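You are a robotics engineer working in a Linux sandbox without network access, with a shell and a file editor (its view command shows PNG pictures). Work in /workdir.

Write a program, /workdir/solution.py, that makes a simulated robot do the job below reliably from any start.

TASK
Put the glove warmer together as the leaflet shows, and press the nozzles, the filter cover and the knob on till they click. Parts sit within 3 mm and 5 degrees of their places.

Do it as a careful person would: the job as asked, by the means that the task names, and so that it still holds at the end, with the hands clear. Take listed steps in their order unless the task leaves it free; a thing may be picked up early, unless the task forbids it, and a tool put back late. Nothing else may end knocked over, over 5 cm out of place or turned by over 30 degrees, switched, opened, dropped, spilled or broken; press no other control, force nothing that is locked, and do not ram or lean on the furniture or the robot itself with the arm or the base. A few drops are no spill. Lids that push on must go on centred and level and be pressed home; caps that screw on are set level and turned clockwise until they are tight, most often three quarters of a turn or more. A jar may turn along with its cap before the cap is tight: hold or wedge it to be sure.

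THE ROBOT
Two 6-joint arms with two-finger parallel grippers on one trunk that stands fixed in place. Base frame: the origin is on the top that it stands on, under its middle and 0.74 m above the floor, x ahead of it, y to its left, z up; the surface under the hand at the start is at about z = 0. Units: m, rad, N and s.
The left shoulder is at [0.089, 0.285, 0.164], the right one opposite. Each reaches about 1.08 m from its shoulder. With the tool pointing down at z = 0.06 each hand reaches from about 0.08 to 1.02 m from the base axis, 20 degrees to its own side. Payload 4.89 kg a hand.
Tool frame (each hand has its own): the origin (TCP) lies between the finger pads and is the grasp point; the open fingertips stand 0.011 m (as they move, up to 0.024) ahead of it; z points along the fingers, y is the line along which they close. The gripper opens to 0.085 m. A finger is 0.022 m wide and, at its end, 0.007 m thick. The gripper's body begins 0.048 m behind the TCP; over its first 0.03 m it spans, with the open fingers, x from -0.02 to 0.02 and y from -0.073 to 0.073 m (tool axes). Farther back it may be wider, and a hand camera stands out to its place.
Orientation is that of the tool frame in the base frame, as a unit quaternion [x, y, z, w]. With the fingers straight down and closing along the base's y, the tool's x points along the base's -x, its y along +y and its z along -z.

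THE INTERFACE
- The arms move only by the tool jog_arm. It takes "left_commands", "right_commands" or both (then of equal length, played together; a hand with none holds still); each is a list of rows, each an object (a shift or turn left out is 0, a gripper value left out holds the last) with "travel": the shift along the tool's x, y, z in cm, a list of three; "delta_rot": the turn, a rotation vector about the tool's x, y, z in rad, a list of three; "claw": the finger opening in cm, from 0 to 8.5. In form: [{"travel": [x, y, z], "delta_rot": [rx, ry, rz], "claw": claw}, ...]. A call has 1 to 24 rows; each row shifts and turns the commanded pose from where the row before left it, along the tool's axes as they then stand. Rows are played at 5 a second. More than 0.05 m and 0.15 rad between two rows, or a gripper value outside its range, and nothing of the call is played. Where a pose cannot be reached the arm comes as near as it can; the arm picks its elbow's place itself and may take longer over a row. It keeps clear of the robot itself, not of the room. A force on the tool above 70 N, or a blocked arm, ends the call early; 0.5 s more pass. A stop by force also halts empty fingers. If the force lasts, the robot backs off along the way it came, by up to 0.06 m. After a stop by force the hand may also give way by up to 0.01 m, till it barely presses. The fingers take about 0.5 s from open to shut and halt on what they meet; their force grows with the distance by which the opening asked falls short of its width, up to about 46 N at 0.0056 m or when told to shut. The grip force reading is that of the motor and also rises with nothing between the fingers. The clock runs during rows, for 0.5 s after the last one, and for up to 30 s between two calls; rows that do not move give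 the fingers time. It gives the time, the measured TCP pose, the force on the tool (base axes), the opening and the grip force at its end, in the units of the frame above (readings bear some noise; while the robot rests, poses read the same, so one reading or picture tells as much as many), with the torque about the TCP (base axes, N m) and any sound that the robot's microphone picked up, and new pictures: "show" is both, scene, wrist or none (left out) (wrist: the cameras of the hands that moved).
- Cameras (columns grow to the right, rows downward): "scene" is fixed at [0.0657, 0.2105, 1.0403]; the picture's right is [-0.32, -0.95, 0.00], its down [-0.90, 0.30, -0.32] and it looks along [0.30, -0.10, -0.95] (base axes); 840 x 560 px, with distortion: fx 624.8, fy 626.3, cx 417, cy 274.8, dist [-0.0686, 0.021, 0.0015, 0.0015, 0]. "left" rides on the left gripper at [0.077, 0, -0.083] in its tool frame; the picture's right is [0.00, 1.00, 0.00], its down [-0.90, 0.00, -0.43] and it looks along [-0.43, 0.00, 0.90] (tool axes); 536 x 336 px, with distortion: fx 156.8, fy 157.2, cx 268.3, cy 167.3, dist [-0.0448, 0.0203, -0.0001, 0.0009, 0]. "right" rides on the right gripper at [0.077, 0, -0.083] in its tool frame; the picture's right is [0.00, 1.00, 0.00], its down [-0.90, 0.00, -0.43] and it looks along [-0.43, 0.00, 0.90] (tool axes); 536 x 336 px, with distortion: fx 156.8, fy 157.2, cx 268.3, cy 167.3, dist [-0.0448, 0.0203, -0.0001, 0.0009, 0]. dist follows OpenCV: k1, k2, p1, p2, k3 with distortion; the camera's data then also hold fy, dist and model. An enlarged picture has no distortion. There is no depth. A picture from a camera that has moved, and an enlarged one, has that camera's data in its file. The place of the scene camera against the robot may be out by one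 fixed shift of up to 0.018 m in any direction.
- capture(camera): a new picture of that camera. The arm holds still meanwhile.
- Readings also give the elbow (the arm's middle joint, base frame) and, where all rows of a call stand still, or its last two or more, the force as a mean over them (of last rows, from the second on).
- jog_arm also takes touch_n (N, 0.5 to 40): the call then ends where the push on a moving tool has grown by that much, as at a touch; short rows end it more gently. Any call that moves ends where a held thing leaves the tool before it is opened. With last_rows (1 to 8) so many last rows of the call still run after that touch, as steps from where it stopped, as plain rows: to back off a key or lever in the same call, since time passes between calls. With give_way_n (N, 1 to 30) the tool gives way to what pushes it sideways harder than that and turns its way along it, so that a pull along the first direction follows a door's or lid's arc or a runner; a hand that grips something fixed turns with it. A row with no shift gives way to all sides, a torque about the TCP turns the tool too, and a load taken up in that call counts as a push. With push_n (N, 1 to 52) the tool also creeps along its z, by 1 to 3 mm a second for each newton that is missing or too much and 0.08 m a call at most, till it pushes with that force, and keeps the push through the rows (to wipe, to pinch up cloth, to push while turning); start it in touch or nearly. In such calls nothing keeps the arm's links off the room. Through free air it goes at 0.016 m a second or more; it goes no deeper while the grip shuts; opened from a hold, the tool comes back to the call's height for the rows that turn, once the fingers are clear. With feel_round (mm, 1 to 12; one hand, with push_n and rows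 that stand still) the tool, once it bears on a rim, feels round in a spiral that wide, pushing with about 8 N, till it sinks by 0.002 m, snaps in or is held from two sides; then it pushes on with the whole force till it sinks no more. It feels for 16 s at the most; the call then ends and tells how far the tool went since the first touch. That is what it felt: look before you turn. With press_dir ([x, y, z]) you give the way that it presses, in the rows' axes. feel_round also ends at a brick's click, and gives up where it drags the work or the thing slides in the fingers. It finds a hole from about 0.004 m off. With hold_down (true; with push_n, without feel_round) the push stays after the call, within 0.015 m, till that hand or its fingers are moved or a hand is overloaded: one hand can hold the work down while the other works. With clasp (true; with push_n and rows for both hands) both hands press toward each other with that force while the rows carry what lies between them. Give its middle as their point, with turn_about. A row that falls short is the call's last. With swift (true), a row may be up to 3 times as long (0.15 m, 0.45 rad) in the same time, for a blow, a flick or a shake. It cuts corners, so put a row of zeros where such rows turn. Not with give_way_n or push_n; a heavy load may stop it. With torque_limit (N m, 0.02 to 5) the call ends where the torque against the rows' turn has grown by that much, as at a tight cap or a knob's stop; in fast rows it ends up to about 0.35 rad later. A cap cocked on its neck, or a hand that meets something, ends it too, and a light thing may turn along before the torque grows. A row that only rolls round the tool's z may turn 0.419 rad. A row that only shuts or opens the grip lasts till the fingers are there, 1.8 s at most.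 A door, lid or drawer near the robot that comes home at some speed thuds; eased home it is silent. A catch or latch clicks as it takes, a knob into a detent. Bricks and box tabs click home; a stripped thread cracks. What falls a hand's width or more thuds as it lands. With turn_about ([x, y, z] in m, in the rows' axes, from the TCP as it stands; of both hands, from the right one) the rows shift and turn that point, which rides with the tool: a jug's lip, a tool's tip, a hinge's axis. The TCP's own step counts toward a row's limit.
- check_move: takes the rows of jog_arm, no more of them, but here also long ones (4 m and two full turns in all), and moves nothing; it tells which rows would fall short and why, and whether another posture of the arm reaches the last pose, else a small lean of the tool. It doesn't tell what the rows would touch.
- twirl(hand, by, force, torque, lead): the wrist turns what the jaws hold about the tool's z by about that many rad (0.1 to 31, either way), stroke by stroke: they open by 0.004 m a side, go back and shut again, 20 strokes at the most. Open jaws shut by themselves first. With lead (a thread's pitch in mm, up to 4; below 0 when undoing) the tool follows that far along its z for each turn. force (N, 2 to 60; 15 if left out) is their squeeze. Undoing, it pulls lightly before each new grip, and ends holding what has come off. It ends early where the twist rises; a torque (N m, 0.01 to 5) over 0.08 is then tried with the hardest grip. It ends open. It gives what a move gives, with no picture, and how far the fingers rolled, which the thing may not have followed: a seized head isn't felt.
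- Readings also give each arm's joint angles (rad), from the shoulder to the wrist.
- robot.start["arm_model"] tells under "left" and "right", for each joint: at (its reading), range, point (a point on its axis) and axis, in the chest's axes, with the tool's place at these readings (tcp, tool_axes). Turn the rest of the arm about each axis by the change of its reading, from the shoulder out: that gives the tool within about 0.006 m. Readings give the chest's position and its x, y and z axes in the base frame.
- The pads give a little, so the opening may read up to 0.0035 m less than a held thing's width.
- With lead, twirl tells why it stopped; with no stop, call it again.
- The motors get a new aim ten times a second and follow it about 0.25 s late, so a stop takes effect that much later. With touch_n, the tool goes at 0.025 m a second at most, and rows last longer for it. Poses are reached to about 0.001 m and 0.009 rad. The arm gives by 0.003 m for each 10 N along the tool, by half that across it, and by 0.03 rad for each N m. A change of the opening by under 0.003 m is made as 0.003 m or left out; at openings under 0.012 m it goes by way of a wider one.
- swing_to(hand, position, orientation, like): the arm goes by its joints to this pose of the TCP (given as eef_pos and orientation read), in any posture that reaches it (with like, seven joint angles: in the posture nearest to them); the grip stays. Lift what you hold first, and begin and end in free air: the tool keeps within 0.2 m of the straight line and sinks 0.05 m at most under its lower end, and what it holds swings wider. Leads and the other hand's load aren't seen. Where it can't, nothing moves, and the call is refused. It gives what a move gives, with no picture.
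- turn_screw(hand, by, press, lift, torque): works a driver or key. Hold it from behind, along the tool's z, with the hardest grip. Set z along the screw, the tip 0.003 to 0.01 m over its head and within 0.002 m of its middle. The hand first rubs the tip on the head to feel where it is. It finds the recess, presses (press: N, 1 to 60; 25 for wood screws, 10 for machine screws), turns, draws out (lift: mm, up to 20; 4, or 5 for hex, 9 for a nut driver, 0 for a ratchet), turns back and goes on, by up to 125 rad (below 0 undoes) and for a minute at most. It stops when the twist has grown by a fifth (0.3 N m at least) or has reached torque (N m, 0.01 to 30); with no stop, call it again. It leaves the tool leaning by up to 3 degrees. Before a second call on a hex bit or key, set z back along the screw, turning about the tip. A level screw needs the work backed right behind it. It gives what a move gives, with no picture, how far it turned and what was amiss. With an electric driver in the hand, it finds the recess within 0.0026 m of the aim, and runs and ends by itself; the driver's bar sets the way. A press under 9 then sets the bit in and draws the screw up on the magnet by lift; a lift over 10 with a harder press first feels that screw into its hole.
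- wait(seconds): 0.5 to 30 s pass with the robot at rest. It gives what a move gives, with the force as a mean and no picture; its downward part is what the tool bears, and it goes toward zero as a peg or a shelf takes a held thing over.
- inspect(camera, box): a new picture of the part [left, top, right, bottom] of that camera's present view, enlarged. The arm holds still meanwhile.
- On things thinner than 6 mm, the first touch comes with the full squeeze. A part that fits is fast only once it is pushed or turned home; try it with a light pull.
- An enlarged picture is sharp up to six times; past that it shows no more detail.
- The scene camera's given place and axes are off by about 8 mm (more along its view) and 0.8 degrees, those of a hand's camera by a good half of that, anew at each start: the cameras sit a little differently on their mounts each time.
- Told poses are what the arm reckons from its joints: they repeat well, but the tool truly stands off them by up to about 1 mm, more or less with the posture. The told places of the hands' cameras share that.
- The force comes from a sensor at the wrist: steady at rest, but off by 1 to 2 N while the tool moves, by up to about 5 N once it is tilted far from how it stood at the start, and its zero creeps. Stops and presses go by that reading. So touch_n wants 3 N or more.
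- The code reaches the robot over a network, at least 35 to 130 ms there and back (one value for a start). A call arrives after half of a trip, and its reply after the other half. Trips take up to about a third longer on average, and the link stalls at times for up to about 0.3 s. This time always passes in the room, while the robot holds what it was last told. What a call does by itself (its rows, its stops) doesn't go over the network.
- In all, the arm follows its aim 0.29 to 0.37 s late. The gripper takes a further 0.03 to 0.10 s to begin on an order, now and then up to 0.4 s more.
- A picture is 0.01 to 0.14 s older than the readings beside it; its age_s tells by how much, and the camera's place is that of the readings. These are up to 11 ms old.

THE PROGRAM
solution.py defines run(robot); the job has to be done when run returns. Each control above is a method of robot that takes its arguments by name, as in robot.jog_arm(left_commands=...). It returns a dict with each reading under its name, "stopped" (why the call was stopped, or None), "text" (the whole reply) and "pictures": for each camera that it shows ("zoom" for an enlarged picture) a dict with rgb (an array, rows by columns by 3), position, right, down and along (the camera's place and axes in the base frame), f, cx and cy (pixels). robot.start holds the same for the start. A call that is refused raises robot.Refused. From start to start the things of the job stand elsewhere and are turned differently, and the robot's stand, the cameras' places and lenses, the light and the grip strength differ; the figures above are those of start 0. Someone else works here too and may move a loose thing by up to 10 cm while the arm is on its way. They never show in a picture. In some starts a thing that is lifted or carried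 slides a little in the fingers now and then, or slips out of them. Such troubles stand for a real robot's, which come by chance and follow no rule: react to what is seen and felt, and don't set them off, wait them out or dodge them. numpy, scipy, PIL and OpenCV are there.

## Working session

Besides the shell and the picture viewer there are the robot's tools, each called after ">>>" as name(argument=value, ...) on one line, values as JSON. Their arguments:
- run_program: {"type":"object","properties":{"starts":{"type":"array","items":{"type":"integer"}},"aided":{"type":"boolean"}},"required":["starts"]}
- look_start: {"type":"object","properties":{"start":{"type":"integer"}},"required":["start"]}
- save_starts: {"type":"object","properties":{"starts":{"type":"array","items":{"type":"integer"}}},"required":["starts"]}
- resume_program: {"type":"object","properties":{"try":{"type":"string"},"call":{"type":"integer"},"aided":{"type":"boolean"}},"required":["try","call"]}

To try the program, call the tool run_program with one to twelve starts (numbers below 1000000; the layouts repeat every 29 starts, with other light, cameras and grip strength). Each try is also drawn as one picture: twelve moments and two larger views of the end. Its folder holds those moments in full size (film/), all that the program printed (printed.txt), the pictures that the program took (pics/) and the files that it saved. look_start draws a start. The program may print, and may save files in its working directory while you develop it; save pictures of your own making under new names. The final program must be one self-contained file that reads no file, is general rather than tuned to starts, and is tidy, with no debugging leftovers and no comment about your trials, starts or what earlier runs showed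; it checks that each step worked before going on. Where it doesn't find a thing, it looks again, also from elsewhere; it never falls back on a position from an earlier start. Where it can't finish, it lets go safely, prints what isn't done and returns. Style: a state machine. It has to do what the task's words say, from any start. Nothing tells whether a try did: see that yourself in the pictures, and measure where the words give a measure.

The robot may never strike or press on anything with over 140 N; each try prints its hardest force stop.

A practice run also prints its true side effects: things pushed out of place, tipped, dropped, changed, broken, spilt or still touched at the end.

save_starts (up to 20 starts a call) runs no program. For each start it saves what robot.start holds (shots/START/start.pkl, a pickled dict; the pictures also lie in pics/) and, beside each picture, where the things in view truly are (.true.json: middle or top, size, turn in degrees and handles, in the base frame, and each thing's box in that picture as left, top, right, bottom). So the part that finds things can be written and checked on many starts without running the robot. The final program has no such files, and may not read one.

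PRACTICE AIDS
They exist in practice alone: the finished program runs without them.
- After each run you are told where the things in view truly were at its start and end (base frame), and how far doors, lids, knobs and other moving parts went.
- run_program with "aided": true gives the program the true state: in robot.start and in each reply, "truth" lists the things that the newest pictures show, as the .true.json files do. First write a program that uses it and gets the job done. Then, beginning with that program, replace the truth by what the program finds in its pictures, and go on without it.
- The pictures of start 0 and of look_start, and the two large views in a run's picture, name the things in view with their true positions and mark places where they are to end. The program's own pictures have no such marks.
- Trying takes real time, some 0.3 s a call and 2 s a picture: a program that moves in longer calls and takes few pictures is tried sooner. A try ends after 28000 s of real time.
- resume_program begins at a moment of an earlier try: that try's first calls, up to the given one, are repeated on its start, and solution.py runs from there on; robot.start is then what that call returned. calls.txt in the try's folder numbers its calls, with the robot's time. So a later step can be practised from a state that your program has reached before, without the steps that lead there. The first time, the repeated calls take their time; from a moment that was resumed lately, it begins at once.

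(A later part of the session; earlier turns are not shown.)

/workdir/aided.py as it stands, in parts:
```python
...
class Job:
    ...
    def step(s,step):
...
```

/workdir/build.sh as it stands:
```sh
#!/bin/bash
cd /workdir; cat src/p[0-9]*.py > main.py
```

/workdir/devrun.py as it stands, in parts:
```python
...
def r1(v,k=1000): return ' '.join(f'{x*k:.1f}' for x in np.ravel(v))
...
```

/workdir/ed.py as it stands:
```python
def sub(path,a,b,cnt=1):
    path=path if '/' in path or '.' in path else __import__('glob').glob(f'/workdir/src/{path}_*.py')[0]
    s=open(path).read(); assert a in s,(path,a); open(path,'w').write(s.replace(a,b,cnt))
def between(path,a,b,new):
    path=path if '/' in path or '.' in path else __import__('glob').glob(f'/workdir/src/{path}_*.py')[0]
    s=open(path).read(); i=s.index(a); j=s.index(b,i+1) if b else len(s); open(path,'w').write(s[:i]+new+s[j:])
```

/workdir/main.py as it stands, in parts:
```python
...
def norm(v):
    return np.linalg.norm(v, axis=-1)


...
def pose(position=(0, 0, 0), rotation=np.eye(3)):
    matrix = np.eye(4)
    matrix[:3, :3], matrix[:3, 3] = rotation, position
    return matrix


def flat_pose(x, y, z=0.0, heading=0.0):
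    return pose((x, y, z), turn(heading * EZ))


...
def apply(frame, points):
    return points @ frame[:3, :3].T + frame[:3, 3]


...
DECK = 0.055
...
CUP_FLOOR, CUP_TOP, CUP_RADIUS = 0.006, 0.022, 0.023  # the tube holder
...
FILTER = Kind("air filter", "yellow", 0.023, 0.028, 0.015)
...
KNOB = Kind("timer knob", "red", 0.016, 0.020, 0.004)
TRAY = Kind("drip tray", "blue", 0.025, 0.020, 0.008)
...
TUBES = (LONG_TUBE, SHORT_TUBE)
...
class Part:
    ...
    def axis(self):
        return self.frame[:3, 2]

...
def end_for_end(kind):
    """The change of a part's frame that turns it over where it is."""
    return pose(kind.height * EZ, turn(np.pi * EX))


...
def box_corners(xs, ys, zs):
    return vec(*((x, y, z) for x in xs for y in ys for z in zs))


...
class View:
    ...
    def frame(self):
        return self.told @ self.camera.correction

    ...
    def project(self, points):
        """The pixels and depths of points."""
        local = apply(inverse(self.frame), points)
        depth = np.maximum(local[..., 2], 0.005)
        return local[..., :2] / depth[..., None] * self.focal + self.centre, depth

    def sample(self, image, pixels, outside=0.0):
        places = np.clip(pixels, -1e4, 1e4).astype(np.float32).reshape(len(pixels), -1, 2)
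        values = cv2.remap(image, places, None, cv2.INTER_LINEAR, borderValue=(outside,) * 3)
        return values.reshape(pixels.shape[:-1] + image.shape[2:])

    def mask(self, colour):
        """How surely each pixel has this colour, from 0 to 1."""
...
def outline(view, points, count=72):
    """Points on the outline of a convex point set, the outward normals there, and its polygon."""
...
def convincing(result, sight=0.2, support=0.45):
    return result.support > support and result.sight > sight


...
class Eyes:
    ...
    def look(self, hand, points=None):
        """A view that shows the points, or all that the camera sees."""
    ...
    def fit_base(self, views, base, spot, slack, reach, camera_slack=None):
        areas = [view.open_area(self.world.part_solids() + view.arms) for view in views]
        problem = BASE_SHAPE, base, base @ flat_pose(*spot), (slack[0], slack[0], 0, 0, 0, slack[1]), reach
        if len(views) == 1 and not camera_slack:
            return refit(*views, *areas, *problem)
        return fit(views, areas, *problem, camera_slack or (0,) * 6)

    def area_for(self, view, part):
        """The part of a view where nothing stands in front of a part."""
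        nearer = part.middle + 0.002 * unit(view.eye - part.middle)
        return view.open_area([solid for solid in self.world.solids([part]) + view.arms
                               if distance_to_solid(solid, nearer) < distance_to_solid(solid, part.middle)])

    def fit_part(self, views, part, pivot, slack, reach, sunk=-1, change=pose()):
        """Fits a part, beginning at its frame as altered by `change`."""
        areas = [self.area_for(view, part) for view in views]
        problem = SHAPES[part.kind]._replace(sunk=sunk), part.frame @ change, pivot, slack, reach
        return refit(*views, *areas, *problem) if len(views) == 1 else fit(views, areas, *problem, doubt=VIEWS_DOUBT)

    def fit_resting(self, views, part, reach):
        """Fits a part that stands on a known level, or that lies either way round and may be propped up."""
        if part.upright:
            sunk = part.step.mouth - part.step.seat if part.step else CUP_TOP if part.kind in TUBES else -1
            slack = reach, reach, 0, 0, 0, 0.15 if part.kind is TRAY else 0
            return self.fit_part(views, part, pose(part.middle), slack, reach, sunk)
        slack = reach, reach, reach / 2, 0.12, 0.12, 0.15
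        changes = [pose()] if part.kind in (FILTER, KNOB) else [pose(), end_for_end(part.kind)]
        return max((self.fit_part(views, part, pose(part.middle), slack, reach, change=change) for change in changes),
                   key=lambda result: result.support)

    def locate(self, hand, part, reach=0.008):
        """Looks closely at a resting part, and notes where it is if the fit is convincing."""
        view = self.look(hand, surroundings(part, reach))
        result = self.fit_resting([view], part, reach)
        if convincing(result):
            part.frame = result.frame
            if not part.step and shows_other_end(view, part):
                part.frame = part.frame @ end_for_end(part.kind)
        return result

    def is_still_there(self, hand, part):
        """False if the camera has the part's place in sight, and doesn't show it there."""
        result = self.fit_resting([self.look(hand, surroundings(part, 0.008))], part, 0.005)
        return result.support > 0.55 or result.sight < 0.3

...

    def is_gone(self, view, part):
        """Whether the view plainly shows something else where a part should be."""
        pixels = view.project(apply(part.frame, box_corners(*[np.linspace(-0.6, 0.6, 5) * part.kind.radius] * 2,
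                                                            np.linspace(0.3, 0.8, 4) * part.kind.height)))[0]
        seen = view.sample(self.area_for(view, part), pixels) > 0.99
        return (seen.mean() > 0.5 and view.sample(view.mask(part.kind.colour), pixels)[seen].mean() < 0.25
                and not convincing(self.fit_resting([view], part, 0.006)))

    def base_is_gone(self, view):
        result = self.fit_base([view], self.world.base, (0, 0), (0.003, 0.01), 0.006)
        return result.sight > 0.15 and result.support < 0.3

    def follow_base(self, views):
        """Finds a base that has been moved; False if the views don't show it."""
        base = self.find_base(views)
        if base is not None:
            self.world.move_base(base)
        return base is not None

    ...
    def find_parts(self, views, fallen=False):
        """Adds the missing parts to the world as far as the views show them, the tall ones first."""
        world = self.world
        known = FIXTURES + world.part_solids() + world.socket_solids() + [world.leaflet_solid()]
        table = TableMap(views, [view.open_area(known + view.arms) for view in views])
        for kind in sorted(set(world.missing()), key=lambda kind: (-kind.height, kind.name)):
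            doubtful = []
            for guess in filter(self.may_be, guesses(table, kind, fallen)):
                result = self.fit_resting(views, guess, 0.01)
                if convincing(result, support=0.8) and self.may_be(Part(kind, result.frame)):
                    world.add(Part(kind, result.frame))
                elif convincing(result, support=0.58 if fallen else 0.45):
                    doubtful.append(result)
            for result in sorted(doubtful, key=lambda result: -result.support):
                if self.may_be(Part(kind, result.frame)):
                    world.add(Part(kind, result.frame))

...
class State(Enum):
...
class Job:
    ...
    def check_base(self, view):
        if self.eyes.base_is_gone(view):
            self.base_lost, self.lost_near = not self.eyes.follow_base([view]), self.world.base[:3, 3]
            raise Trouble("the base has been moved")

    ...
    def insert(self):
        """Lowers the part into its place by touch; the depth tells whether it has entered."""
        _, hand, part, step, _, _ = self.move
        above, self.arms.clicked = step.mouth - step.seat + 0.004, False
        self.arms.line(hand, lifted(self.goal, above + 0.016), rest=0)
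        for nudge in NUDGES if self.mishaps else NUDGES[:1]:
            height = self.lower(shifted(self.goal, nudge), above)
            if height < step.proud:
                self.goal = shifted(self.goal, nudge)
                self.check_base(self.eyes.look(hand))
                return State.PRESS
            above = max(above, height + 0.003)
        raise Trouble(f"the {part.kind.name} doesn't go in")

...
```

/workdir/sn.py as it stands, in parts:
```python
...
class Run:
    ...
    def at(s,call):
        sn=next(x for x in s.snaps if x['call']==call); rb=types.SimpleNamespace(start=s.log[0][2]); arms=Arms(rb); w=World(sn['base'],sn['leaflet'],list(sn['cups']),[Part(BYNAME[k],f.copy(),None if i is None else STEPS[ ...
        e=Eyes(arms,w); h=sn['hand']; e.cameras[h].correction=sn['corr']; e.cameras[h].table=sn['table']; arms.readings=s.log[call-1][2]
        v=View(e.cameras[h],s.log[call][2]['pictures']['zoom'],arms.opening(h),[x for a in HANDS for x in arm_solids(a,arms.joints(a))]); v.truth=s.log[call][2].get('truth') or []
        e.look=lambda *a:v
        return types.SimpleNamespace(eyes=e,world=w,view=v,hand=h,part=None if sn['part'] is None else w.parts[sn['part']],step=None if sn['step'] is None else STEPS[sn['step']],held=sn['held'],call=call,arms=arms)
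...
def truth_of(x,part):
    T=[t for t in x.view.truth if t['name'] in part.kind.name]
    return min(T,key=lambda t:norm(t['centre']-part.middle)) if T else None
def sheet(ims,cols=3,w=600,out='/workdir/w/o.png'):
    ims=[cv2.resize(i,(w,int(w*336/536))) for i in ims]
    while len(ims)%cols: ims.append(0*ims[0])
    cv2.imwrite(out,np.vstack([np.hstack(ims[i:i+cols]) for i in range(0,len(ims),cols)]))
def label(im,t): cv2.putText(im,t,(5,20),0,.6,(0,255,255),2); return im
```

```bash
cd /workdir && sed -n '/^plan \[353/,/^set_down/p' runs/030_start69/log.txt | grep -v 'sup 0.[0-3].*tube' | cut -c1-170 | head -60; sed -n '372,402p' runs/030_start69/calls.txt | cut -c1-160; cat w/a4.py | head -20
```

```text
plan [353-352] t=505.8 cpu 0.6 == orange nozzle left cost 1.1 lean 0 pick 160 at [0.155 0.039 0.   ] 
    #356 base(1) sup 0.64 sight 0.04 moved -2.5 1.1 yaw -87.18 | err -3.6 1.2 yaw -88.0
    #358 orange nozzle sup 1.00 sight 1.00 moved -1.9 1.6 0.0 tilt 0.0 | err -0.3 0.6 0.0 tilt 0
    STILL?
    #363 orange nozzle sup 0.98 sight 1.00 moved -0.4 -0.0 0.0 tilt 0.0 | err -0.7 0.6 0.0 tilt 0
grasp [359-365] t=524.8 cpu 0.1 gap 0.0376
    #369 long tube sup 0.92 sight 0.96 moved 0.5 -0.4 0.0 tilt 0.0 | err -1.2 -0.2 -0.0 tilt 0
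    #371 orange nozzle sup 0.97 sight 0.58 moved 0.0 0.0 0.0 tilt 0.4 | err -1.0 0.1 -0.1 tilt 0
    #376 base(1) sup 0.28 sight 0.20 moved -6.3 1.6 yaw -84.59 | err -7.5 1.7 yaw -88.0
    #376 base(1) sup 0.13 sight 0.32 moved 7.1 11.5 yaw -112.71 | err 95.1 120.5 yaw -88.0
insert: the base has been moved
recover [377-378] t=541.8 cpu 0.0 
plan [379-378] t=541.8 cpu 0.0 
    #390 base(4) sup 0.94 sight 0.21 moved 1.1 -1.3 yaw -87.83 | err 1.1 -0.3 yaw -88.0 cam -2.3 -1.1 11.7 -0.2 -0.1 -0.1
search [379-390] t=560.7 cpu 2.1 
plan [391-390] t=560.7 cpu 0.0 
    #395 long tube sup 0.16 sight 0.83 moved -0.2 -3.5 0.0 tilt 0.0 | err -17.1 13.1 -37.0 tilt 1
    #397 base(1) sup 0.00 sight 0.01 moved 0.0 0.0 yaw -87.83 | err 1.1 -0.3 yaw -88.0
    #397 long tube sup 0.27 sight 0.40 moved 6.2 -9.7 0.0 tilt 0.0 | err -10.7 6.8 -36.0 tilt 1
    #397 long tube sup 0.34 sight 1.00 moved -2.7 12.2 0.0 tilt 0.0 | err -59.7 -33.8 -85.0 tilt 1
    #397 long tube sup 0.29 sight 1.00 moved 1.0 3.8 0.0 tilt 0.0 | err -52.0 -2.2 -85.0 tilt 1
    #397 long tube sup 0.08 sight 1.00 moved -18.4 24.5 0.0 tilt 0.0 | err -15.4 14.5 -85.0 tilt 1
    #397 long tube sup 0.09 sight 0.90 moved 1.4 -1.6 0.0 tilt 0.0 | err 13.4 -38.6 -49.0 tilt 0
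    #397 long tube sup 0.17 sight 0.85 moved 3.2 -1.9 0.0 tilt 0.0 | err -32.8 17.1 -49.0 tilt 0
    #397 long tube sup 0.17 sight 1.00 moved -2.7 1.8 0.0 tilt 0.0 | err -111.7 -24.2 -85.0 tilt 1
    #397 long tube sup 0.19 sight 1.00 moved -5.5 6.5 0.0 tilt 0.0 | err -33.5 -30.5 -49.0 tilt 0
    #397 long tube sup 0.18 sight 0.88 moved -5.9 -9.2 0.0 tilt 0.0 | err -41.9 49.8 -49.0 tilt 0
    #397 long tube sup 0.00 sight 0.92 moved 0.0 0.0 0.0 tilt 0.0 | err -57.0 -82.0 -85.0 tilt 1
    #397 long tube sup 0.00 sight 0.22 moved 0.0 0.0 0.0 tilt 90.0 | err -53.0 -102.0 -152.1 tilt 1
    #397 long tube sup 0.00 sight 0.56 moved 0.0 0.0 0.0 tilt 90.0 | err -53.0 -102.0 -152.1 tilt 1
    #397 long tube sup 0.21 sight 0.53 moved -7.5 5.1 -9.9 tilt 104.6 | err -60.5 -4.9 -107.0 tilt 1
    #397 long tube sup 0.43 sight 0.75 moved -11.8 18.0 17.1 tilt 67.9 | err -64.8 8.0 -80.0 tilt 1
    #397 long tube sup 0.41 sight 1.00 moved -17.7 -31.1 -8.2 tilt 34.9 | err -74.7 -73.1 -105.3 tilt 1
    #397 long tube sup 0.11 sight 0.79 moved 0.5 3.7 3.0 tilt 87.0 | err -56.5 -38.3 -94.1 tilt 1
    #397 long tube sup 0.00 sight 0.50 moved 0.0 0.0 0.0 tilt 90.0 | err -61.0 -74.0 -97.1 tilt 1
    #397 long tube sup 0.00 sight 0.73 moved 0.0 0.0 0.0 tilt 90.0 | err -61.0 -74.0 -97.1 tilt 1
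    #397 long tube sup 0.22 sight 0.43 moved -3.9 -0.5 3.8 tilt 81.1 | err -35.9 -69.5 -57.3 tilt 0
    #397 long tube sup 0.29 sight 0.68 moved -5.7 3.7 12.6 tilt 52.2 | err -37.7 -65.3 -48.5 tilt 0
    #397 long tube sup 0.23 sight 0.68 moved -0.0 3.7 16.4 tilt 41.5 | err -57.0 -42.3 -83.7 tilt 1
    #397 long tube sup 0.35 sight 0.88 moved 0.1 -5.5 5.4 tilt 139.2 | err -56.9 -51.5 -94.7 tilt 1
    #397 long tube sup 0.16 sight 0.82 moved 13.8 17.6 5.2 tilt 45.7 | err -43.2 3.6 -94.9 tilt 1
    #397 long tube sup 0.52 sight 0.50 moved -2.5 5.6 5.6 tilt 153.5 | err -59.5 -8.4 -94.6 tilt 1
    #397 long tube sup 0.29 sight 0.53 moved -2.3 13.8 3.4 tilt 29.8 | err -59.3 -64.2 -96.7 tilt 1
    #397 long tube sup 0.00 sight 0.76 moved 0.0 0.0 0.0 tilt 138.0 | err -57.0 -78.0 -100.1 tilt 1
    #397 long tube sup 0.23 sight 0.77 moved -0.7 -0.9 -6.5 tilt 44.7 | err -29.7 -26.9 -106.6 tilt 1
    #397 long tube sup 0.24 sight 0.76 moved -2.8 -1.2 -2.2 tilt 135.6 | err -31.8 -27.2 -102.3 tilt 1
align: the long tube has been moved
recover [398-398] t=578.3 cpu 0.0 
plan [399-398] t=578.3 cpu 0.0 
    #422 long tube sup 0.40 sight 1.00 moved 3.0 3.1 3.9 tilt 137.7 | err -89.0 -189.9 -60.2 tilt 0
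    #435 long tube sup 0.36 sight 1.00 moved -4.9 1.4 0.0 tilt 0.0 | err -3.9 -5.6 -46.0 tilt 10
    #435 long tube sup 0.47 sight 0.41 moved 0.4 0.5 0.0 tilt 0.0 | err -35.6 -44.5 -49.0 tilt 0
    #448 long tube sup 0.50 sight 1.00 moved -36.8 -65.7 0.0 tilt 0.0 | err -120.8 237.3 -234.0 tilt 1
    #448 long tube sup 0.41 sight 1.00 moved 10.7 28.6 0.0 tilt 0.0 | err -41.3 331.6 -234.0 tilt 1
    #448 long tube sup 0.41 sight 0.68 moved -1.5 -1.9 0.9 tilt 78.0 | err -33.5 -110.9 -60.2 tilt 0
    #448 long tube sup 0.41 sight 0.77 moved 0.8 -4.6 -33.0 tilt 46.5 | err -27.2 -81.6 -94.1 tilt 0
    #448 long tube sup 0.36 sight 1.00 moved 4.5 -1.6 1.6 tilt 93.5 | err -23.5 -182.6 -59.5 tilt 0
    #448 long tube sup 0.38 sight 1.00 moved -7.6 -0.4 -7.2 tilt 40.9 | err -31.6 -181.4 -71.4 tilt 0
search [399-448] t=667.7 cpu 13.2 
plan [449-448] t=667.7 cpu 0.0 
372 532.3 s jog_arm
373 534.2 s jog_arm
374 536.4 s jog_arm
375 537.4 s wait
376 537.5 s inspect
377 540.0 s wait
378 541.8 s jog_arm
379 543.2 s jog_arm
380 547.1 s jog_arm
381 552.3 s jog_arm
382 553.4 s wait
383 553.5 s inspect
384 554.5 s wait
385 554.6 s inspect
386 558.5 s jog_arm
387 559.6 s wait
388 559.6 s inspect
389 560.7 s wait
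390 560.8 s inspect
391 568.0 s jog_arm
392 572.0 s jog_arm
393 573.0 s wait
394 574.1 s wait
395 574.2 s inspect
396 575.4 s wait
397 575.5 s inspect
398 578.3 s wait
399 582.3 s jog_arm
400 587.9 s jog_arm
401 588.8 s jog_arm
402 589.9 s wait
import sys; sys.path.insert(0,'/workdir')
from sn import *
R=Run(sys.argv[1]); last={}
for i,(n,kw,r) in enumerate(R.log):
    if int(sys.argv[2])<=i<=int(sys.argv[3]):
      for t in r.get('truth') or []:
        if r.get('pictures') and re.search(sys.argv[4],t['name']): 
            s=f"{t['name']} {t['centre']} tilt {t['tilt']} yaw {t['yaw']} {t.get('foot_top_z')}"
            if s not in last: print(i,s); last[s]=1
```

View /workdir/runs/030_start69/film.png

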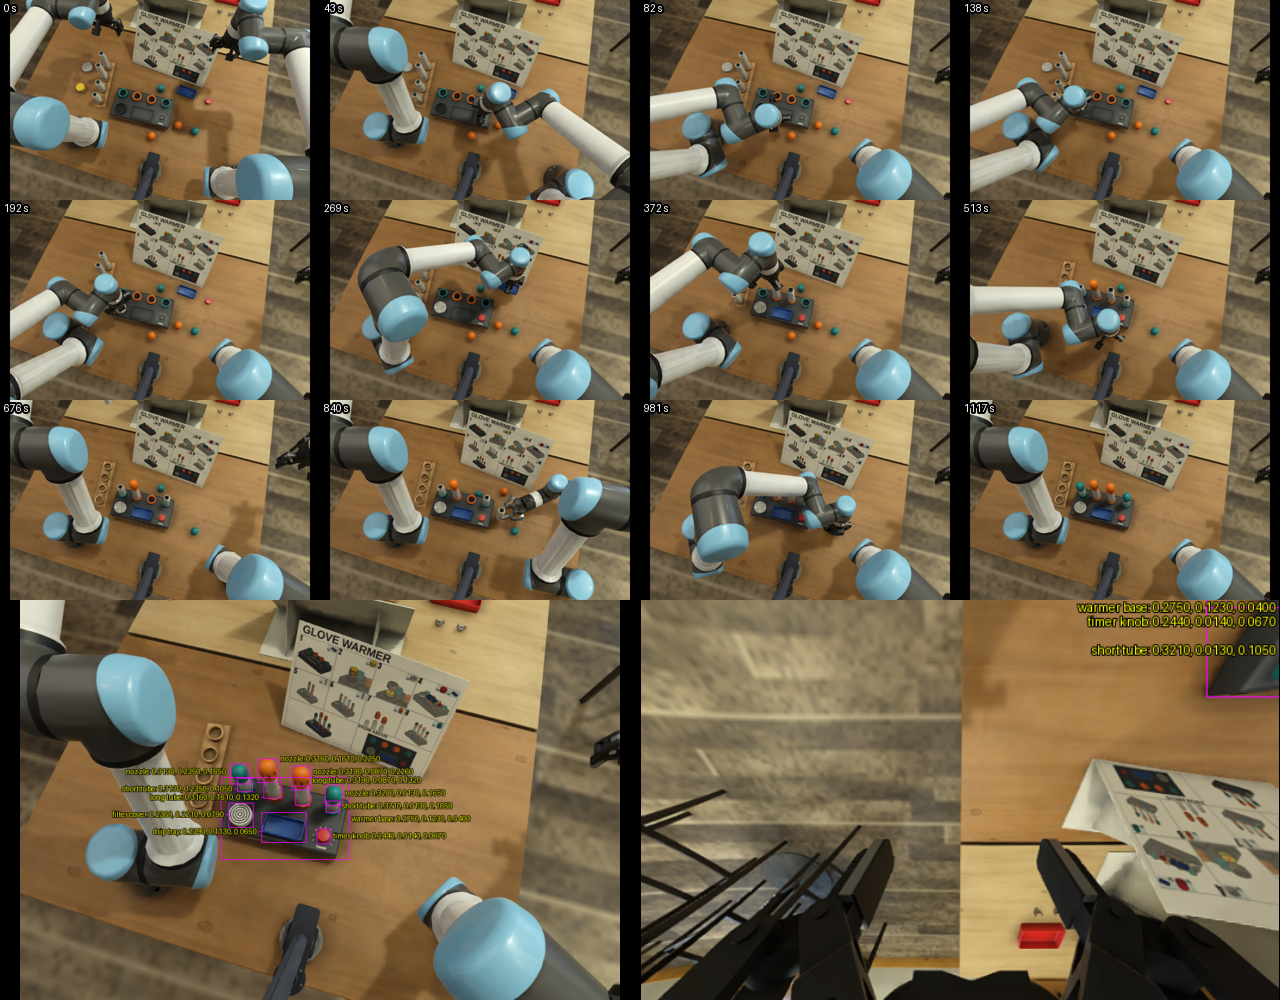

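```bash
cd /workdir && sed -n '26,34p' runs/030_start58/log.txt | cut -c1-150; cat > w/b5.py <<'E'
import sys; sys.path.insert(0,'/workdir')
from sn import *
ims=[]
for run,c in (('030_start69',376),('030_start58',90),('030_start69',494),('030_start69',664)):
    r=Run(run); c=min((s['call'] for s in r.snaps),key=lambda k:abs(k-c)); x=r.at(c); v=x.view; im=v.rgb[...,::-1].astype(np.uint8).copy()
    for p in x.world.parts:
        for piece,_ in SHAPES[p.kind].pieces:
            if (v.project(apply(p.frame,piece))[1]>.02).all(): cv2.polylines(im,[outline(v,apply(p.frame,piece))[2].astype(np.int32)],True,(255,0,255),1)
    for piece,_ in BASE_SHAPE.pieces:
        if (v.project(apply(x.world.base,piece))[1]>.02).all(): cv2.polylines(im,[outline(v,apply(x.world.base,piece))[2].astype(np.int32)],True,(255,255,0),1)
    ims.append(label(im,f'{run} {c}'))
sheet(ims,2,800)
E
python3 w/b5.py
```

```text
plan [87-86] t=144.2 cpu 0.4 == filter cover left cost 1.7 lean 10 pick -100 at [0.339 0.492 0.   ] 
    #90 base(1) sup 0.00 sight 0.00 moved 0.0 0.0 yaw -92.81 | err -0.1 0.0 yaw -93.0
    #90 long tube sup 0.42 sight 0.34 moved -0.3 0.1 0.0 tilt 0.0 | err -1.1 0.4 0.0 tilt 0
    #90 long tube sup 0.00 sight 0.27 moved -1.8 1.9 0.0 tilt 0.0 | err 29.2 -17.1 0.0 tilt 0
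    #90 long tube sup 0.00 sight 0.13 moved 0.0 0.0 0.0 tilt 0.0 | err 5.0 -42.0 0.0 tilt 0
    #90 long tube sup 0.00 sight 0.37 moved 0.0 0.0 0.0 tilt 90.0 | err 37.0 -62.0 -67.1 tilt 0
    #90 long tube sup 0.00 sight 0.43 moved -0.0 0.0 0.0 tilt 90.0 | err 37.0 -62.0 -67.1 tilt 0
    #90 long tube sup 0.00 sight 0.43 moved 0.0 0.0 0.0 tilt 90.0 | err 5.0 -70.0 -67.1 tilt 0
    #90 long tube sup 0.00 sight 0.39 moved -0.0 0.0 0.0 tilt 90.0 | err 5.0 -70.0 -67.1 tilt 0
```

View /workdir/w/o.png

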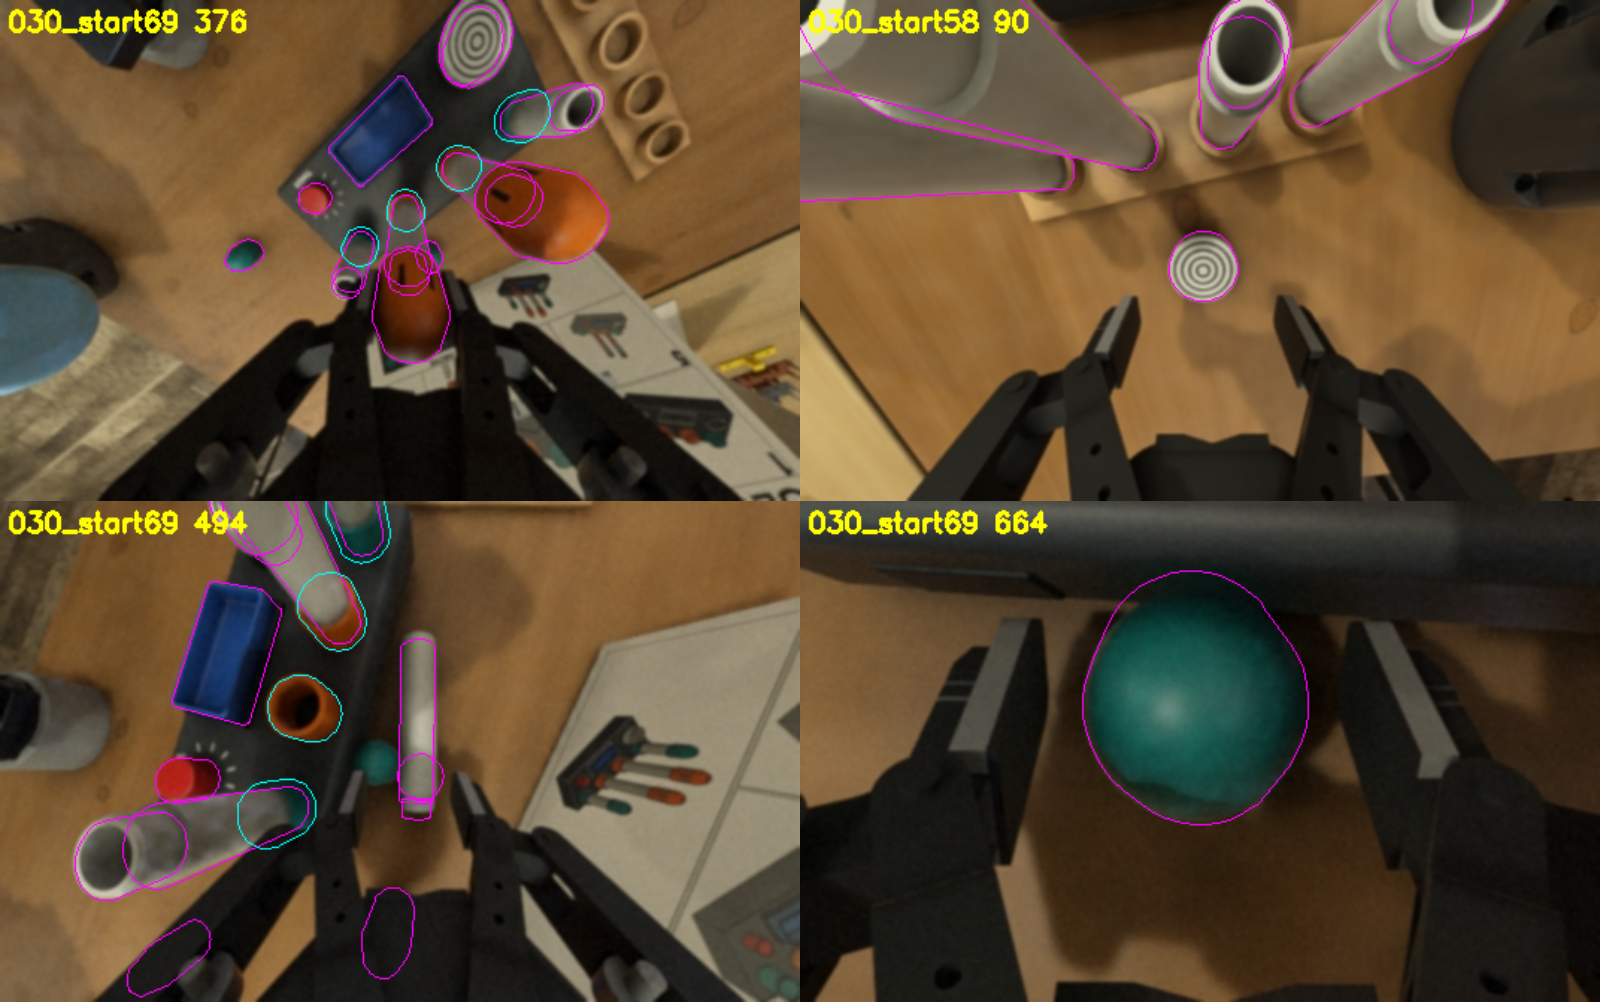

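```bash
cd /workdir && cat > w/b6.py <<'E'
import sys; sys.path.insert(0,'/workdir')
from sn import *
P=[];B=[]
for d in sorted(glob.glob('/workdir/runs/0[23]*/snaps.pkl')):
    n=d.split('/')[-2]
    if n[:3] in('025','026','027','028') : continue
    r=Run(n)
    for sn in r.snaps:
        if sn['caller'][-1] not in('approach','align','insert') : continue
        x=r.at(sn['call']); v=x.view
        if not v.truth: continue
        T=[t for t in v.truth if t['name']=='warmer base']
        res=x.eyes.fit_base([v],x.world.base,(0,0),(0.003,0.01),0.006)
        if T and res.sight>.15: B.append((round(res.support,2),round(res.sight,2),round(1000*norm(x.world.base[:2,3]-T[0]['centre'][:2])),x.eyes.base_is_gone(v),sn['caller'][-1],x.part.kind.name,n,sn['call']))
        if sn['caller'][-1]=='insert': continue
        for p in x.world.parts:
            if p.clicked or (p is x.part and x.held is not None): continue
            px=v.project(apply(p.frame,box_corners(*[np.linspace(-.6,.6,5)*p.kind.radius]*2,np.linspace(.3,.8,4)*p.kind.height)))[0]
            seen=v.sample(x.eyes.area_for(v,p),px)>.99
            t=truth_of(x,p)
            if seen.mean()>.5 and t:
                m={c:round(float(v.sample(v.mask(c),px)[seen].mean()),2) for c in (p.kind.colour,'grey','sheen','wood')}
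                P.append((m[p.kind.colour],m,p.kind.name,round(1000*norm(t['centre']-p.middle)),bool(x.eyes.is_gone(v,p)),n,sn['call']))
pickle.dump((P,B),open('/workdir/w/b6.pkl','wb'))
print('base still',len(B)); [print('  ',b) for b in sorted(b for b in B if b[2]<8)[:12]]
print('base moved'); [print('  ',b) for b in sorted(b for b in B if b[2]>=8)]
print('parts still',len(P)); [print('  ',p[1:]) for p in sorted((p for p in P if p[3]<8),key=lambda p:p[0])[:14]]
print('parts moved'); [print('  ',p[1:]) for p in sorted((p for p in P if p[3]>=20),key=lambda p:-p[0])[:22]]
E
time python3 w/b6.py
```

```text
base still 428
   (np.float64(0.28), 0.2, 1, np.True_, 'insert', 'orange nozzle', '030_start69', 376)
   (np.float64(0.69), 0.58, 1, np.False_, 'insert', 'long tube', '030_start64', 212)
   (np.float64(0.7), 0.32, 1, np.False_, 'insert', 'long tube', '029_start72', 237)
   (np.float64(0.7), 0.58, 1, np.False_, 'insert', 'long tube', '022_start37', 222)
   (np.float64(0.71), 0.58, 1, np.False_, 'insert', 'long tube', '024_start37', 247)
   (np.float64(0.72), 0.68, 1, np.False_, 'insert', 'long tube', '020_start32', 232)
   (np.float64(0.73), 0.3, 1, np.False_, 'insert', 'long tube', '030_start69', 245)
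   (np.float64(0.73), 0.44, 0, np.False_, 'insert', 'drip tray', '024_start37', 215)
   (np.float64(0.73), 0.58, 2, np.False_, 'insert', 'long tube', '020_start37', 263)
   (np.float64(0.73), 0.59, 2, np.False_, 'insert', 'long tube', '020_start42', 245)
   (np.float64(0.74), 0.25, 2, np.False_, 'insert', 'long tube', '020_start31', 267)
   (np.float64(0.75), 0.29, 1, np.False_, 'insert', 'long tube', '022_start43', 237)
base moved
parts still 1488
   ({'white': 0.1, 'grey': 0.11, 'sheen': 0.85, 'wood': 0.04}, 'long tube', 1, False, '030_start79', 92)
   ({'white': 0.11, 'grey': 0.16, 'sheen': 0.74, 'wood': 0.1}, 'short tube', 1, False, '022_start51', 317)
   ({'white': 0.12, 'grey': 0.12, 'sheen': 0.83, 'wood': 0.05}, 'long tube', 1, False, '022_start51', 92)
   ({'white': 0.13, 'grey': 0.18, 'sheen': 0.82, 'wood': 0.0}, 'short tube', 2, False, '030_start79', 341)
   ({'white': 0.15, 'grey': 0.3, 'sheen': 0.69, 'wood': 0.0}, 'short tube', 1, False, '029_start73', 295)
   ({'white': 0.16, 'grey': 0.25, 'sheen': 0.75, 'wood': 0.0}, 'long tube', 1, False, '030_start58', 95)
   ({'white': 0.17, 'grey': 0.28, 'sheen': 0.71, 'wood': 0.01}, 'short tube', 2, False, '022_start50', 244)
   ({'white': 0.18, 'grey': 0.22, 'sheen': 0.78, 'wood': 0.0}, 'long tube', 0, False, '020_start37', 82)
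   ({'white': 0.18, 'grey': 0.23, 'sheen': 0.77, 'wood': 0.0}, 'long tube', 0, False, '030_start58', 383)
   ({'white': 0.18, 'grey': 0.22, 'sheen': 0.78, 'wood': 0.0}, 'long tube', 1, False, '030_start67', 94)
   ({'white': 0.18, 'grey': 0.25, 'sheen': 0.69, 'wood': 0.05}, 'short tube', 2, False, '030_start80', 344)
   ({'white': 0.2, 'grey': 0.29, 'sheen': 0.71, 'wood': 0.0}, 'short tube', 1, False, '020_start32', 353)
   ({'white': 0.2, 'grey': 0.43, 'sheen': 0.57, 'wood': 0.01}, 'short tube', 1, False, '022_start44', 282)
   ({'orange': 0.2, 'grey': 0.0, 'sheen': 0.0, 'wood': 0.15}, 'orange nozzle', 2, False, '029_start68', 123)
parts moved
   ({'white': 0.42, 'grey': 0.48, 'sheen': 0.18, 'wood': 0.34}, 'long tube', 46, False, '030_start58', 255)
   ({'white': 0.29, 'grey': 0.42, 'sheen': 0.58, 'wood': 0.0}, 'long tube', 46, False, '030_start58', 95)
   ({'white': 0.26, 'grey': 0.59, 'sheen': 0.0, 'wood': 0.0}, 'short tube', 47, False, '022_start34', 505)
   ({'white': 0.24, 'grey': 0.57, 'sheen': 0.0, 'wood': 0.0}, 'short tube', 49, True, '022_start34', 513)
   ({'white': 0.22, 'grey': 0.3, 'sheen': 0.53, 'wood': 0.01}, 'long tube', 43, True, '030_start69', 397)
   ({'white': 0.17, 'grey': 0.59, 'sheen': 0.0, 'wood': 0.0}, 'short tube', 47, True, '022_start34', 497)
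   ({'teal': 0.17, 'grey': 0.02, 'sheen': 0.04, 'wood': 0.76}, 'teal nozzle', 32, True, '030_start77', 181)
   ({'blue': 0.08, 'grey': 0.04, 'sheen': 0.19, 'wood': 0.68}, 'drip tray', 67, True, '029_start70', 170)
   ({'white': 0.05, 'grey': 0.05, 'sheen': 0.04, 'wood': 0.91}, 'long tube', 46, False, '030_start58', 223)
   ({'blue': 0.0, 'grey': 0.0, 'sheen': 0.0, 'wood': 1.0}, 'drip tray', 80, True, '020_start30', 181)
   ({'red': 0.0, 'grey': 0.0, 'sheen': 0.0, 'wood': 1.0}, 'timer knob', 54, True, '022_start52', 133)
   ({'teal': 0.0, 'grey': 0.0, 'sheen': 0.0, 'wood': 1.0}, 'teal nozzle', 65, True, '024_start27', 457)
   ({'blue': 0.0, 'grey': 0.0, 'sheen': 0.0, 'wood': 1.0}, 'drip tray', 95, True, '024_start37', 169)
   ({'orange': 0.0, 'grey': 0.0, 'sheen': 0.0, 'wood': 1.0}, 'orange nozzle', 61, True, '029_start53', 337)
   ({'orange': 0.0, 'grey': 0.0, 'sheen': 0.0, 'wood': 1.0}, 'orange nozzle', 96, True, '029_start68', 301)
   ({'blue': 0.0, 'grey': 0.0, 'sheen': 0.0, 'wood': 1.0}, 'drip tray', 96, True, '029_start73', 168)
   ({'red': 0.0, 'grey': 0.0, 'sheen': 0.0, 'wood': 1.0}, 'timer knob', 95, True, '029_start74', 134)
   ({'white': 0.0, 'grey': 0.0, 'sheen': 0.0, 'wood': 1.0}, 'long tube', 510, True, '030_start69', 464)
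   ({'teal': 0.0, 'grey': 0.91, 'sheen': 0.05, 'wood': 0.04}, 'teal nozzle', 40, True, '030_start69', 494)
real	2m13.115s
user	2m11.562s
sys	0m1.583s
```

```bash
cd /workdir && cat > w/e5.py <<'E'
import sys; sys.path.insert(0,'/workdir')
from ed import *
between('p5','''    def fit_resting(self, views, part, reach):''','''    def locate(self, hand, part, reach=0.008):''','''    def fit_standing(self, views, part, reach):
        """Fits a part that stands on a known level."""
        sunk = part.step.mouth - part.step.seat if part.step else CUP_TOP if part.kind in TUBES else -1
        slack = reach, reach, 0, 0, 0, 0.15 if part.kind is TRAY else 0
        return self.fit_part(views, part, pose(part.middle), slack, reach, sunk)

    def fit_resting(self, views, part, reach):
        """Fits a part that stands, or that lies either way round; one that seems propped up may stand after all."""
        kind, steepness = part.kind, part.axis[2]
        if part.step or steepness > 0.9999:
            return self.fit_standing(views, part, reach)
        slack = reach, reach, reach / 2, 0.12, 0.12, 0.15
        changes = [pose()] if kind in (FILTER, KNOB) else [pose(), end_for_end(kind)]
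        lying = max((self.fit_part(views, part, pose(part.middle), slack, reach, change=change) for change in changes),
                    key=lambda result: result.support)
        x, y, z = Part(kind, lying.frame).middle
        if abs(lying.frame[2, 2]) > 0.8:
            level = DECK if z - kind.height / 2 > DECK / 2 else CUP_FLOOR if kind in TUBES else 0
            standing = self.fit_standing(views, Part(kind, flat_pose(x, y, level)), reach)
            if standing.support > lying.support - 0.1:
                return standing
        return lying

''')
sub('p5','''        kind, steepness = part.kind, part.axis[2]
        if part.step or steepness > 0.9999:
''','''        kind = part.kind
        if part.step or kind is TRAY or part.axis[2] > 0.9999:
''')
sub('p5','return result.support > 0.55 or result.sight < 0.3','return result.support > 0.5 or result.sight < 0.3')
between('p5','''    def is_gone(self, view, part):''','''    def follow_base(self, views):''','''    def is_gone(self, view, part):
        """Whether the view plainly shows something else where a part should be."""
        across, along = np.linspace(-0.6, 0.6, 5) * part.kind.radius, np.linspace(0.3, 0.8, 4) * part.kind.height
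        pixels = view.project(apply(part.frame, box_corners(across, across, along)))[0]
        seen = view.sample(self.area_for(view, part), pixels) > 0.99
        colours = ("white", "sheen") if part.kind.colour == "white" else (part.kind.colour,)  # shade tints white
        return (seen.mean() > 0.5 and sum(view.sample(view.mask(name), pixels)[seen].mean() for name in colours) < 0.25
                and not convincing(self.fit_resting([view], part, 0.006)))

    def base_is_gone(self, view):
        """Whether the view has the base's place in sight, and shows there neither it nor a part that sits on it."""
        result = self.fit_base([view], self.world.base, (0, 0), (0.003, 0.01), 0.006)
        return result.sight > 0.15 and result.support < 0.3 and not any(
            convincing(self.fit_standing([view], part, 0.004), 0.5, 0.8) for part in self.world.parts if part.step)

''')
sub('p5','''                elif convincing(result, support=0.58 if fallen else 0.45):''','''                elif len(views) > 1 and convincing(result, support=0.58 if fallen else 0.45):''')
sub('p7','''                self.check_base(self.eyes.look(hand))
                return State.PRESS
''','''                if step.seat < DECK + 0.006:  # it might as well have come to rest on the bare deck
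                    self.check_base(self.eyes.look(hand))
                return State.PRESS
''')
E
python3 w/e5.py && ./build.sh && awk 'length>120{print FILENAME":"FNR": "$0}' src/*.py
cat > w/b7.py <<'E'
import sys; sys.path.insert(0,'/workdir')
from sn import *
x=Run('030_start69').at(376); print('base gone',x.eyes.base_is_gone(x.view),[(p.kind.name,round(x.eyes.fit_standing([x.view],p,.004).support,2)) for p in x.world.parts if p.step])
x=Run('030_start58').at(90); print('gone',[p.kind.name for p in x.world.parts if x.eyes.is_gone(x.view,p)])
for run,cs in (('030_start58',(257,259,261,263,269)),('030_start69',[s['call'] for s in Run('030_start69').snaps if 655<s['call']<676]),('027_start8',(176,315)),('028_start8',[s['call'] for s in Run('028_start8').snaps if 'locate' in s['caller'] and 235<s['call']<300])):
    r=Run(run)
    for c in cs:
        x=r.at(c); p=x.part; f=x.eyes.fit_resting([x.view],p,.008); q=Part(p.kind,f.frame); t=truth_of(x,p)
        print(run,c,p.kind.name,'was',round(np.degrees(np.arccos(min(p.axis[2],1)))),'sup %.2f'%f.support,'tilt',round(np.degrees(np.arccos(np.clip(q.axis[2],-1,1)))),'err',r1(q.middle-t['centre']),t['tilt'])
E
python3 w/b7.py; grep -A1 STILL runs/030_*/log.txt | grep sup | awk '{print $1,$2,$3,$4,$6,$8}' | sort -k5 -n | head -12
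```

```text
base gone False [('long tube', np.float64(0.58)), ('long tube', np.float64(1.0)), ('short tube', np.float64(0.98)), ('short tube', np.float64(0.64)), ('orange nozzle', np.float64(0.95)), ('air filter', 0.0), ('drip tray', np.float64(1.0)), ('filter cover', np.float64(0.99)), ('timer knob', np.float64(1.0))]
gone []
030_start58 257 long tube was 134 sup 0.48 tilt 0 err 26.7 -31.2 0.0 0
030_start58 259 long tube was 149 sup 0.66 tilt 0 err 3.5 -5.6 0.0 0
030_start58 261 long tube was 178 sup 0.52 tilt 0 err -4.8 3.8 0.0 0
030_start58 263 long tube was 178 sup 0.62 tilt 0 err 4.5 -7.1 0.0 0
030_start58 269 long tube was 176 sup 0.95 tilt 0 err -0.2 -0.2 0.0 0
030_start69 658 teal nozzle was 21 sup 0.92 tilt 0 err -2.1 0.0 0.0 0
030_start69 660 teal nozzle was 21 sup 0.88 tilt 0 err -1.5 -0.0 0.0 0
030_start69 664 teal nozzle was 21 sup 0.72 tilt 0 err -1.7 -0.1 0.0 0
030_start69 672 teal nozzle was 21 sup 1.00 tilt 14 err 0.9 -0.4 1.6 0
030_start69 674 teal nozzle was 21 sup 1.00 tilt 7 err 0.8 0.1 1.6 0
027_start8 176 timer knob was 0 sup 0.92 tilt 0 err 0.4 -0.3 0.0 180
027_start8 315 timer knob was 0 sup 0.83 tilt 0 err 1.1 -1.1 0.0 180
028_start8 238 filter cover was 90 sup 0.16 tilt 87 err 35.9 0.1 18.7 180
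028_start8 241 filter cover was 90 sup 0.14 tilt 90 err 34.2 -5.4 18.2 180
028_start8 291 filter cover was 156 sup 1.00 tilt 0 err -1.8 0.3 0.0 180
028_start8 293 filter cover was 179 sup 0.90 tilt 179 err -1.0 -0.6 0.5 180
runs/030_start69/log.txt- #664 teal nozzle 0.53 1.00
runs/030_start58/log.txt- #278 long tube 0.56 0.55
runs/030_start64/log.txt- #434 teal nozzle 0.62 1.00
runs/030_start69/log.txt- #678 teal nozzle 0.68 0.64
runs/030_start81/log.txt- #472 teal nozzle 0.68 1.00
runs/030_start77/log.txt- #423 teal nozzle 0.71 1.00
runs/030_start81/log.txt- #446 teal nozzle 0.72 1.00
runs/030_start69/log.txt- #169 drip tray 0.75 1.00
runs/030_start79/log.txt- #457 teal nozzle 0.76 1.00
runs/030_start77/log.txt- #194 drip tray 0.77 1.00
runs/030_start79/log.txt- #422 teal nozzle 0.77 1.00
runs/030_start79/log.txt- #175 drip tray 0.78 1.00
```

```bash
cd /workdir && ls && cat solution.py && cat build.sh && wc -l src/*.py main.py && ls w/drop.json 2>&1
```

```text
__pycache__
aided.py
an1.py
an10.py
an11.py
an12.py
an13.py
an2.py
an3.py
an4.py
an5.py
an6.py
an7.py
an8.py
an9.py
ba.py
build.sh
col1.py
dev.py
devrun.py
dv.py
ed.py
kin.py
main.py
mont.py
mv.py
pics
pr.sh
r1.py
runs
shots
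sn.py
solution.py
src
start0
sv.py
t1.py
t2.py
t3.py
t4.py
t5.py
t6.py
th.py
tr.py
tr2.py
vd.py
w
import sys
sys.path.insert(0,'/workdir')
from devrun import run
#!/bin/bash
cd /workdir; cat src/p[0-9]*.py > main.py
   259 src/p1_model.py
   272 src/p2_plan.py
    91 src/p3_motion.py
   392 src/p4_vision.py
   233 src/p5_eyes.py
   201 src/p6_choose.py
   536 src/p7_job.py
  1984 main.py
  3968 total
ls: cannot access 'w/drop.json': No such file or directory
```

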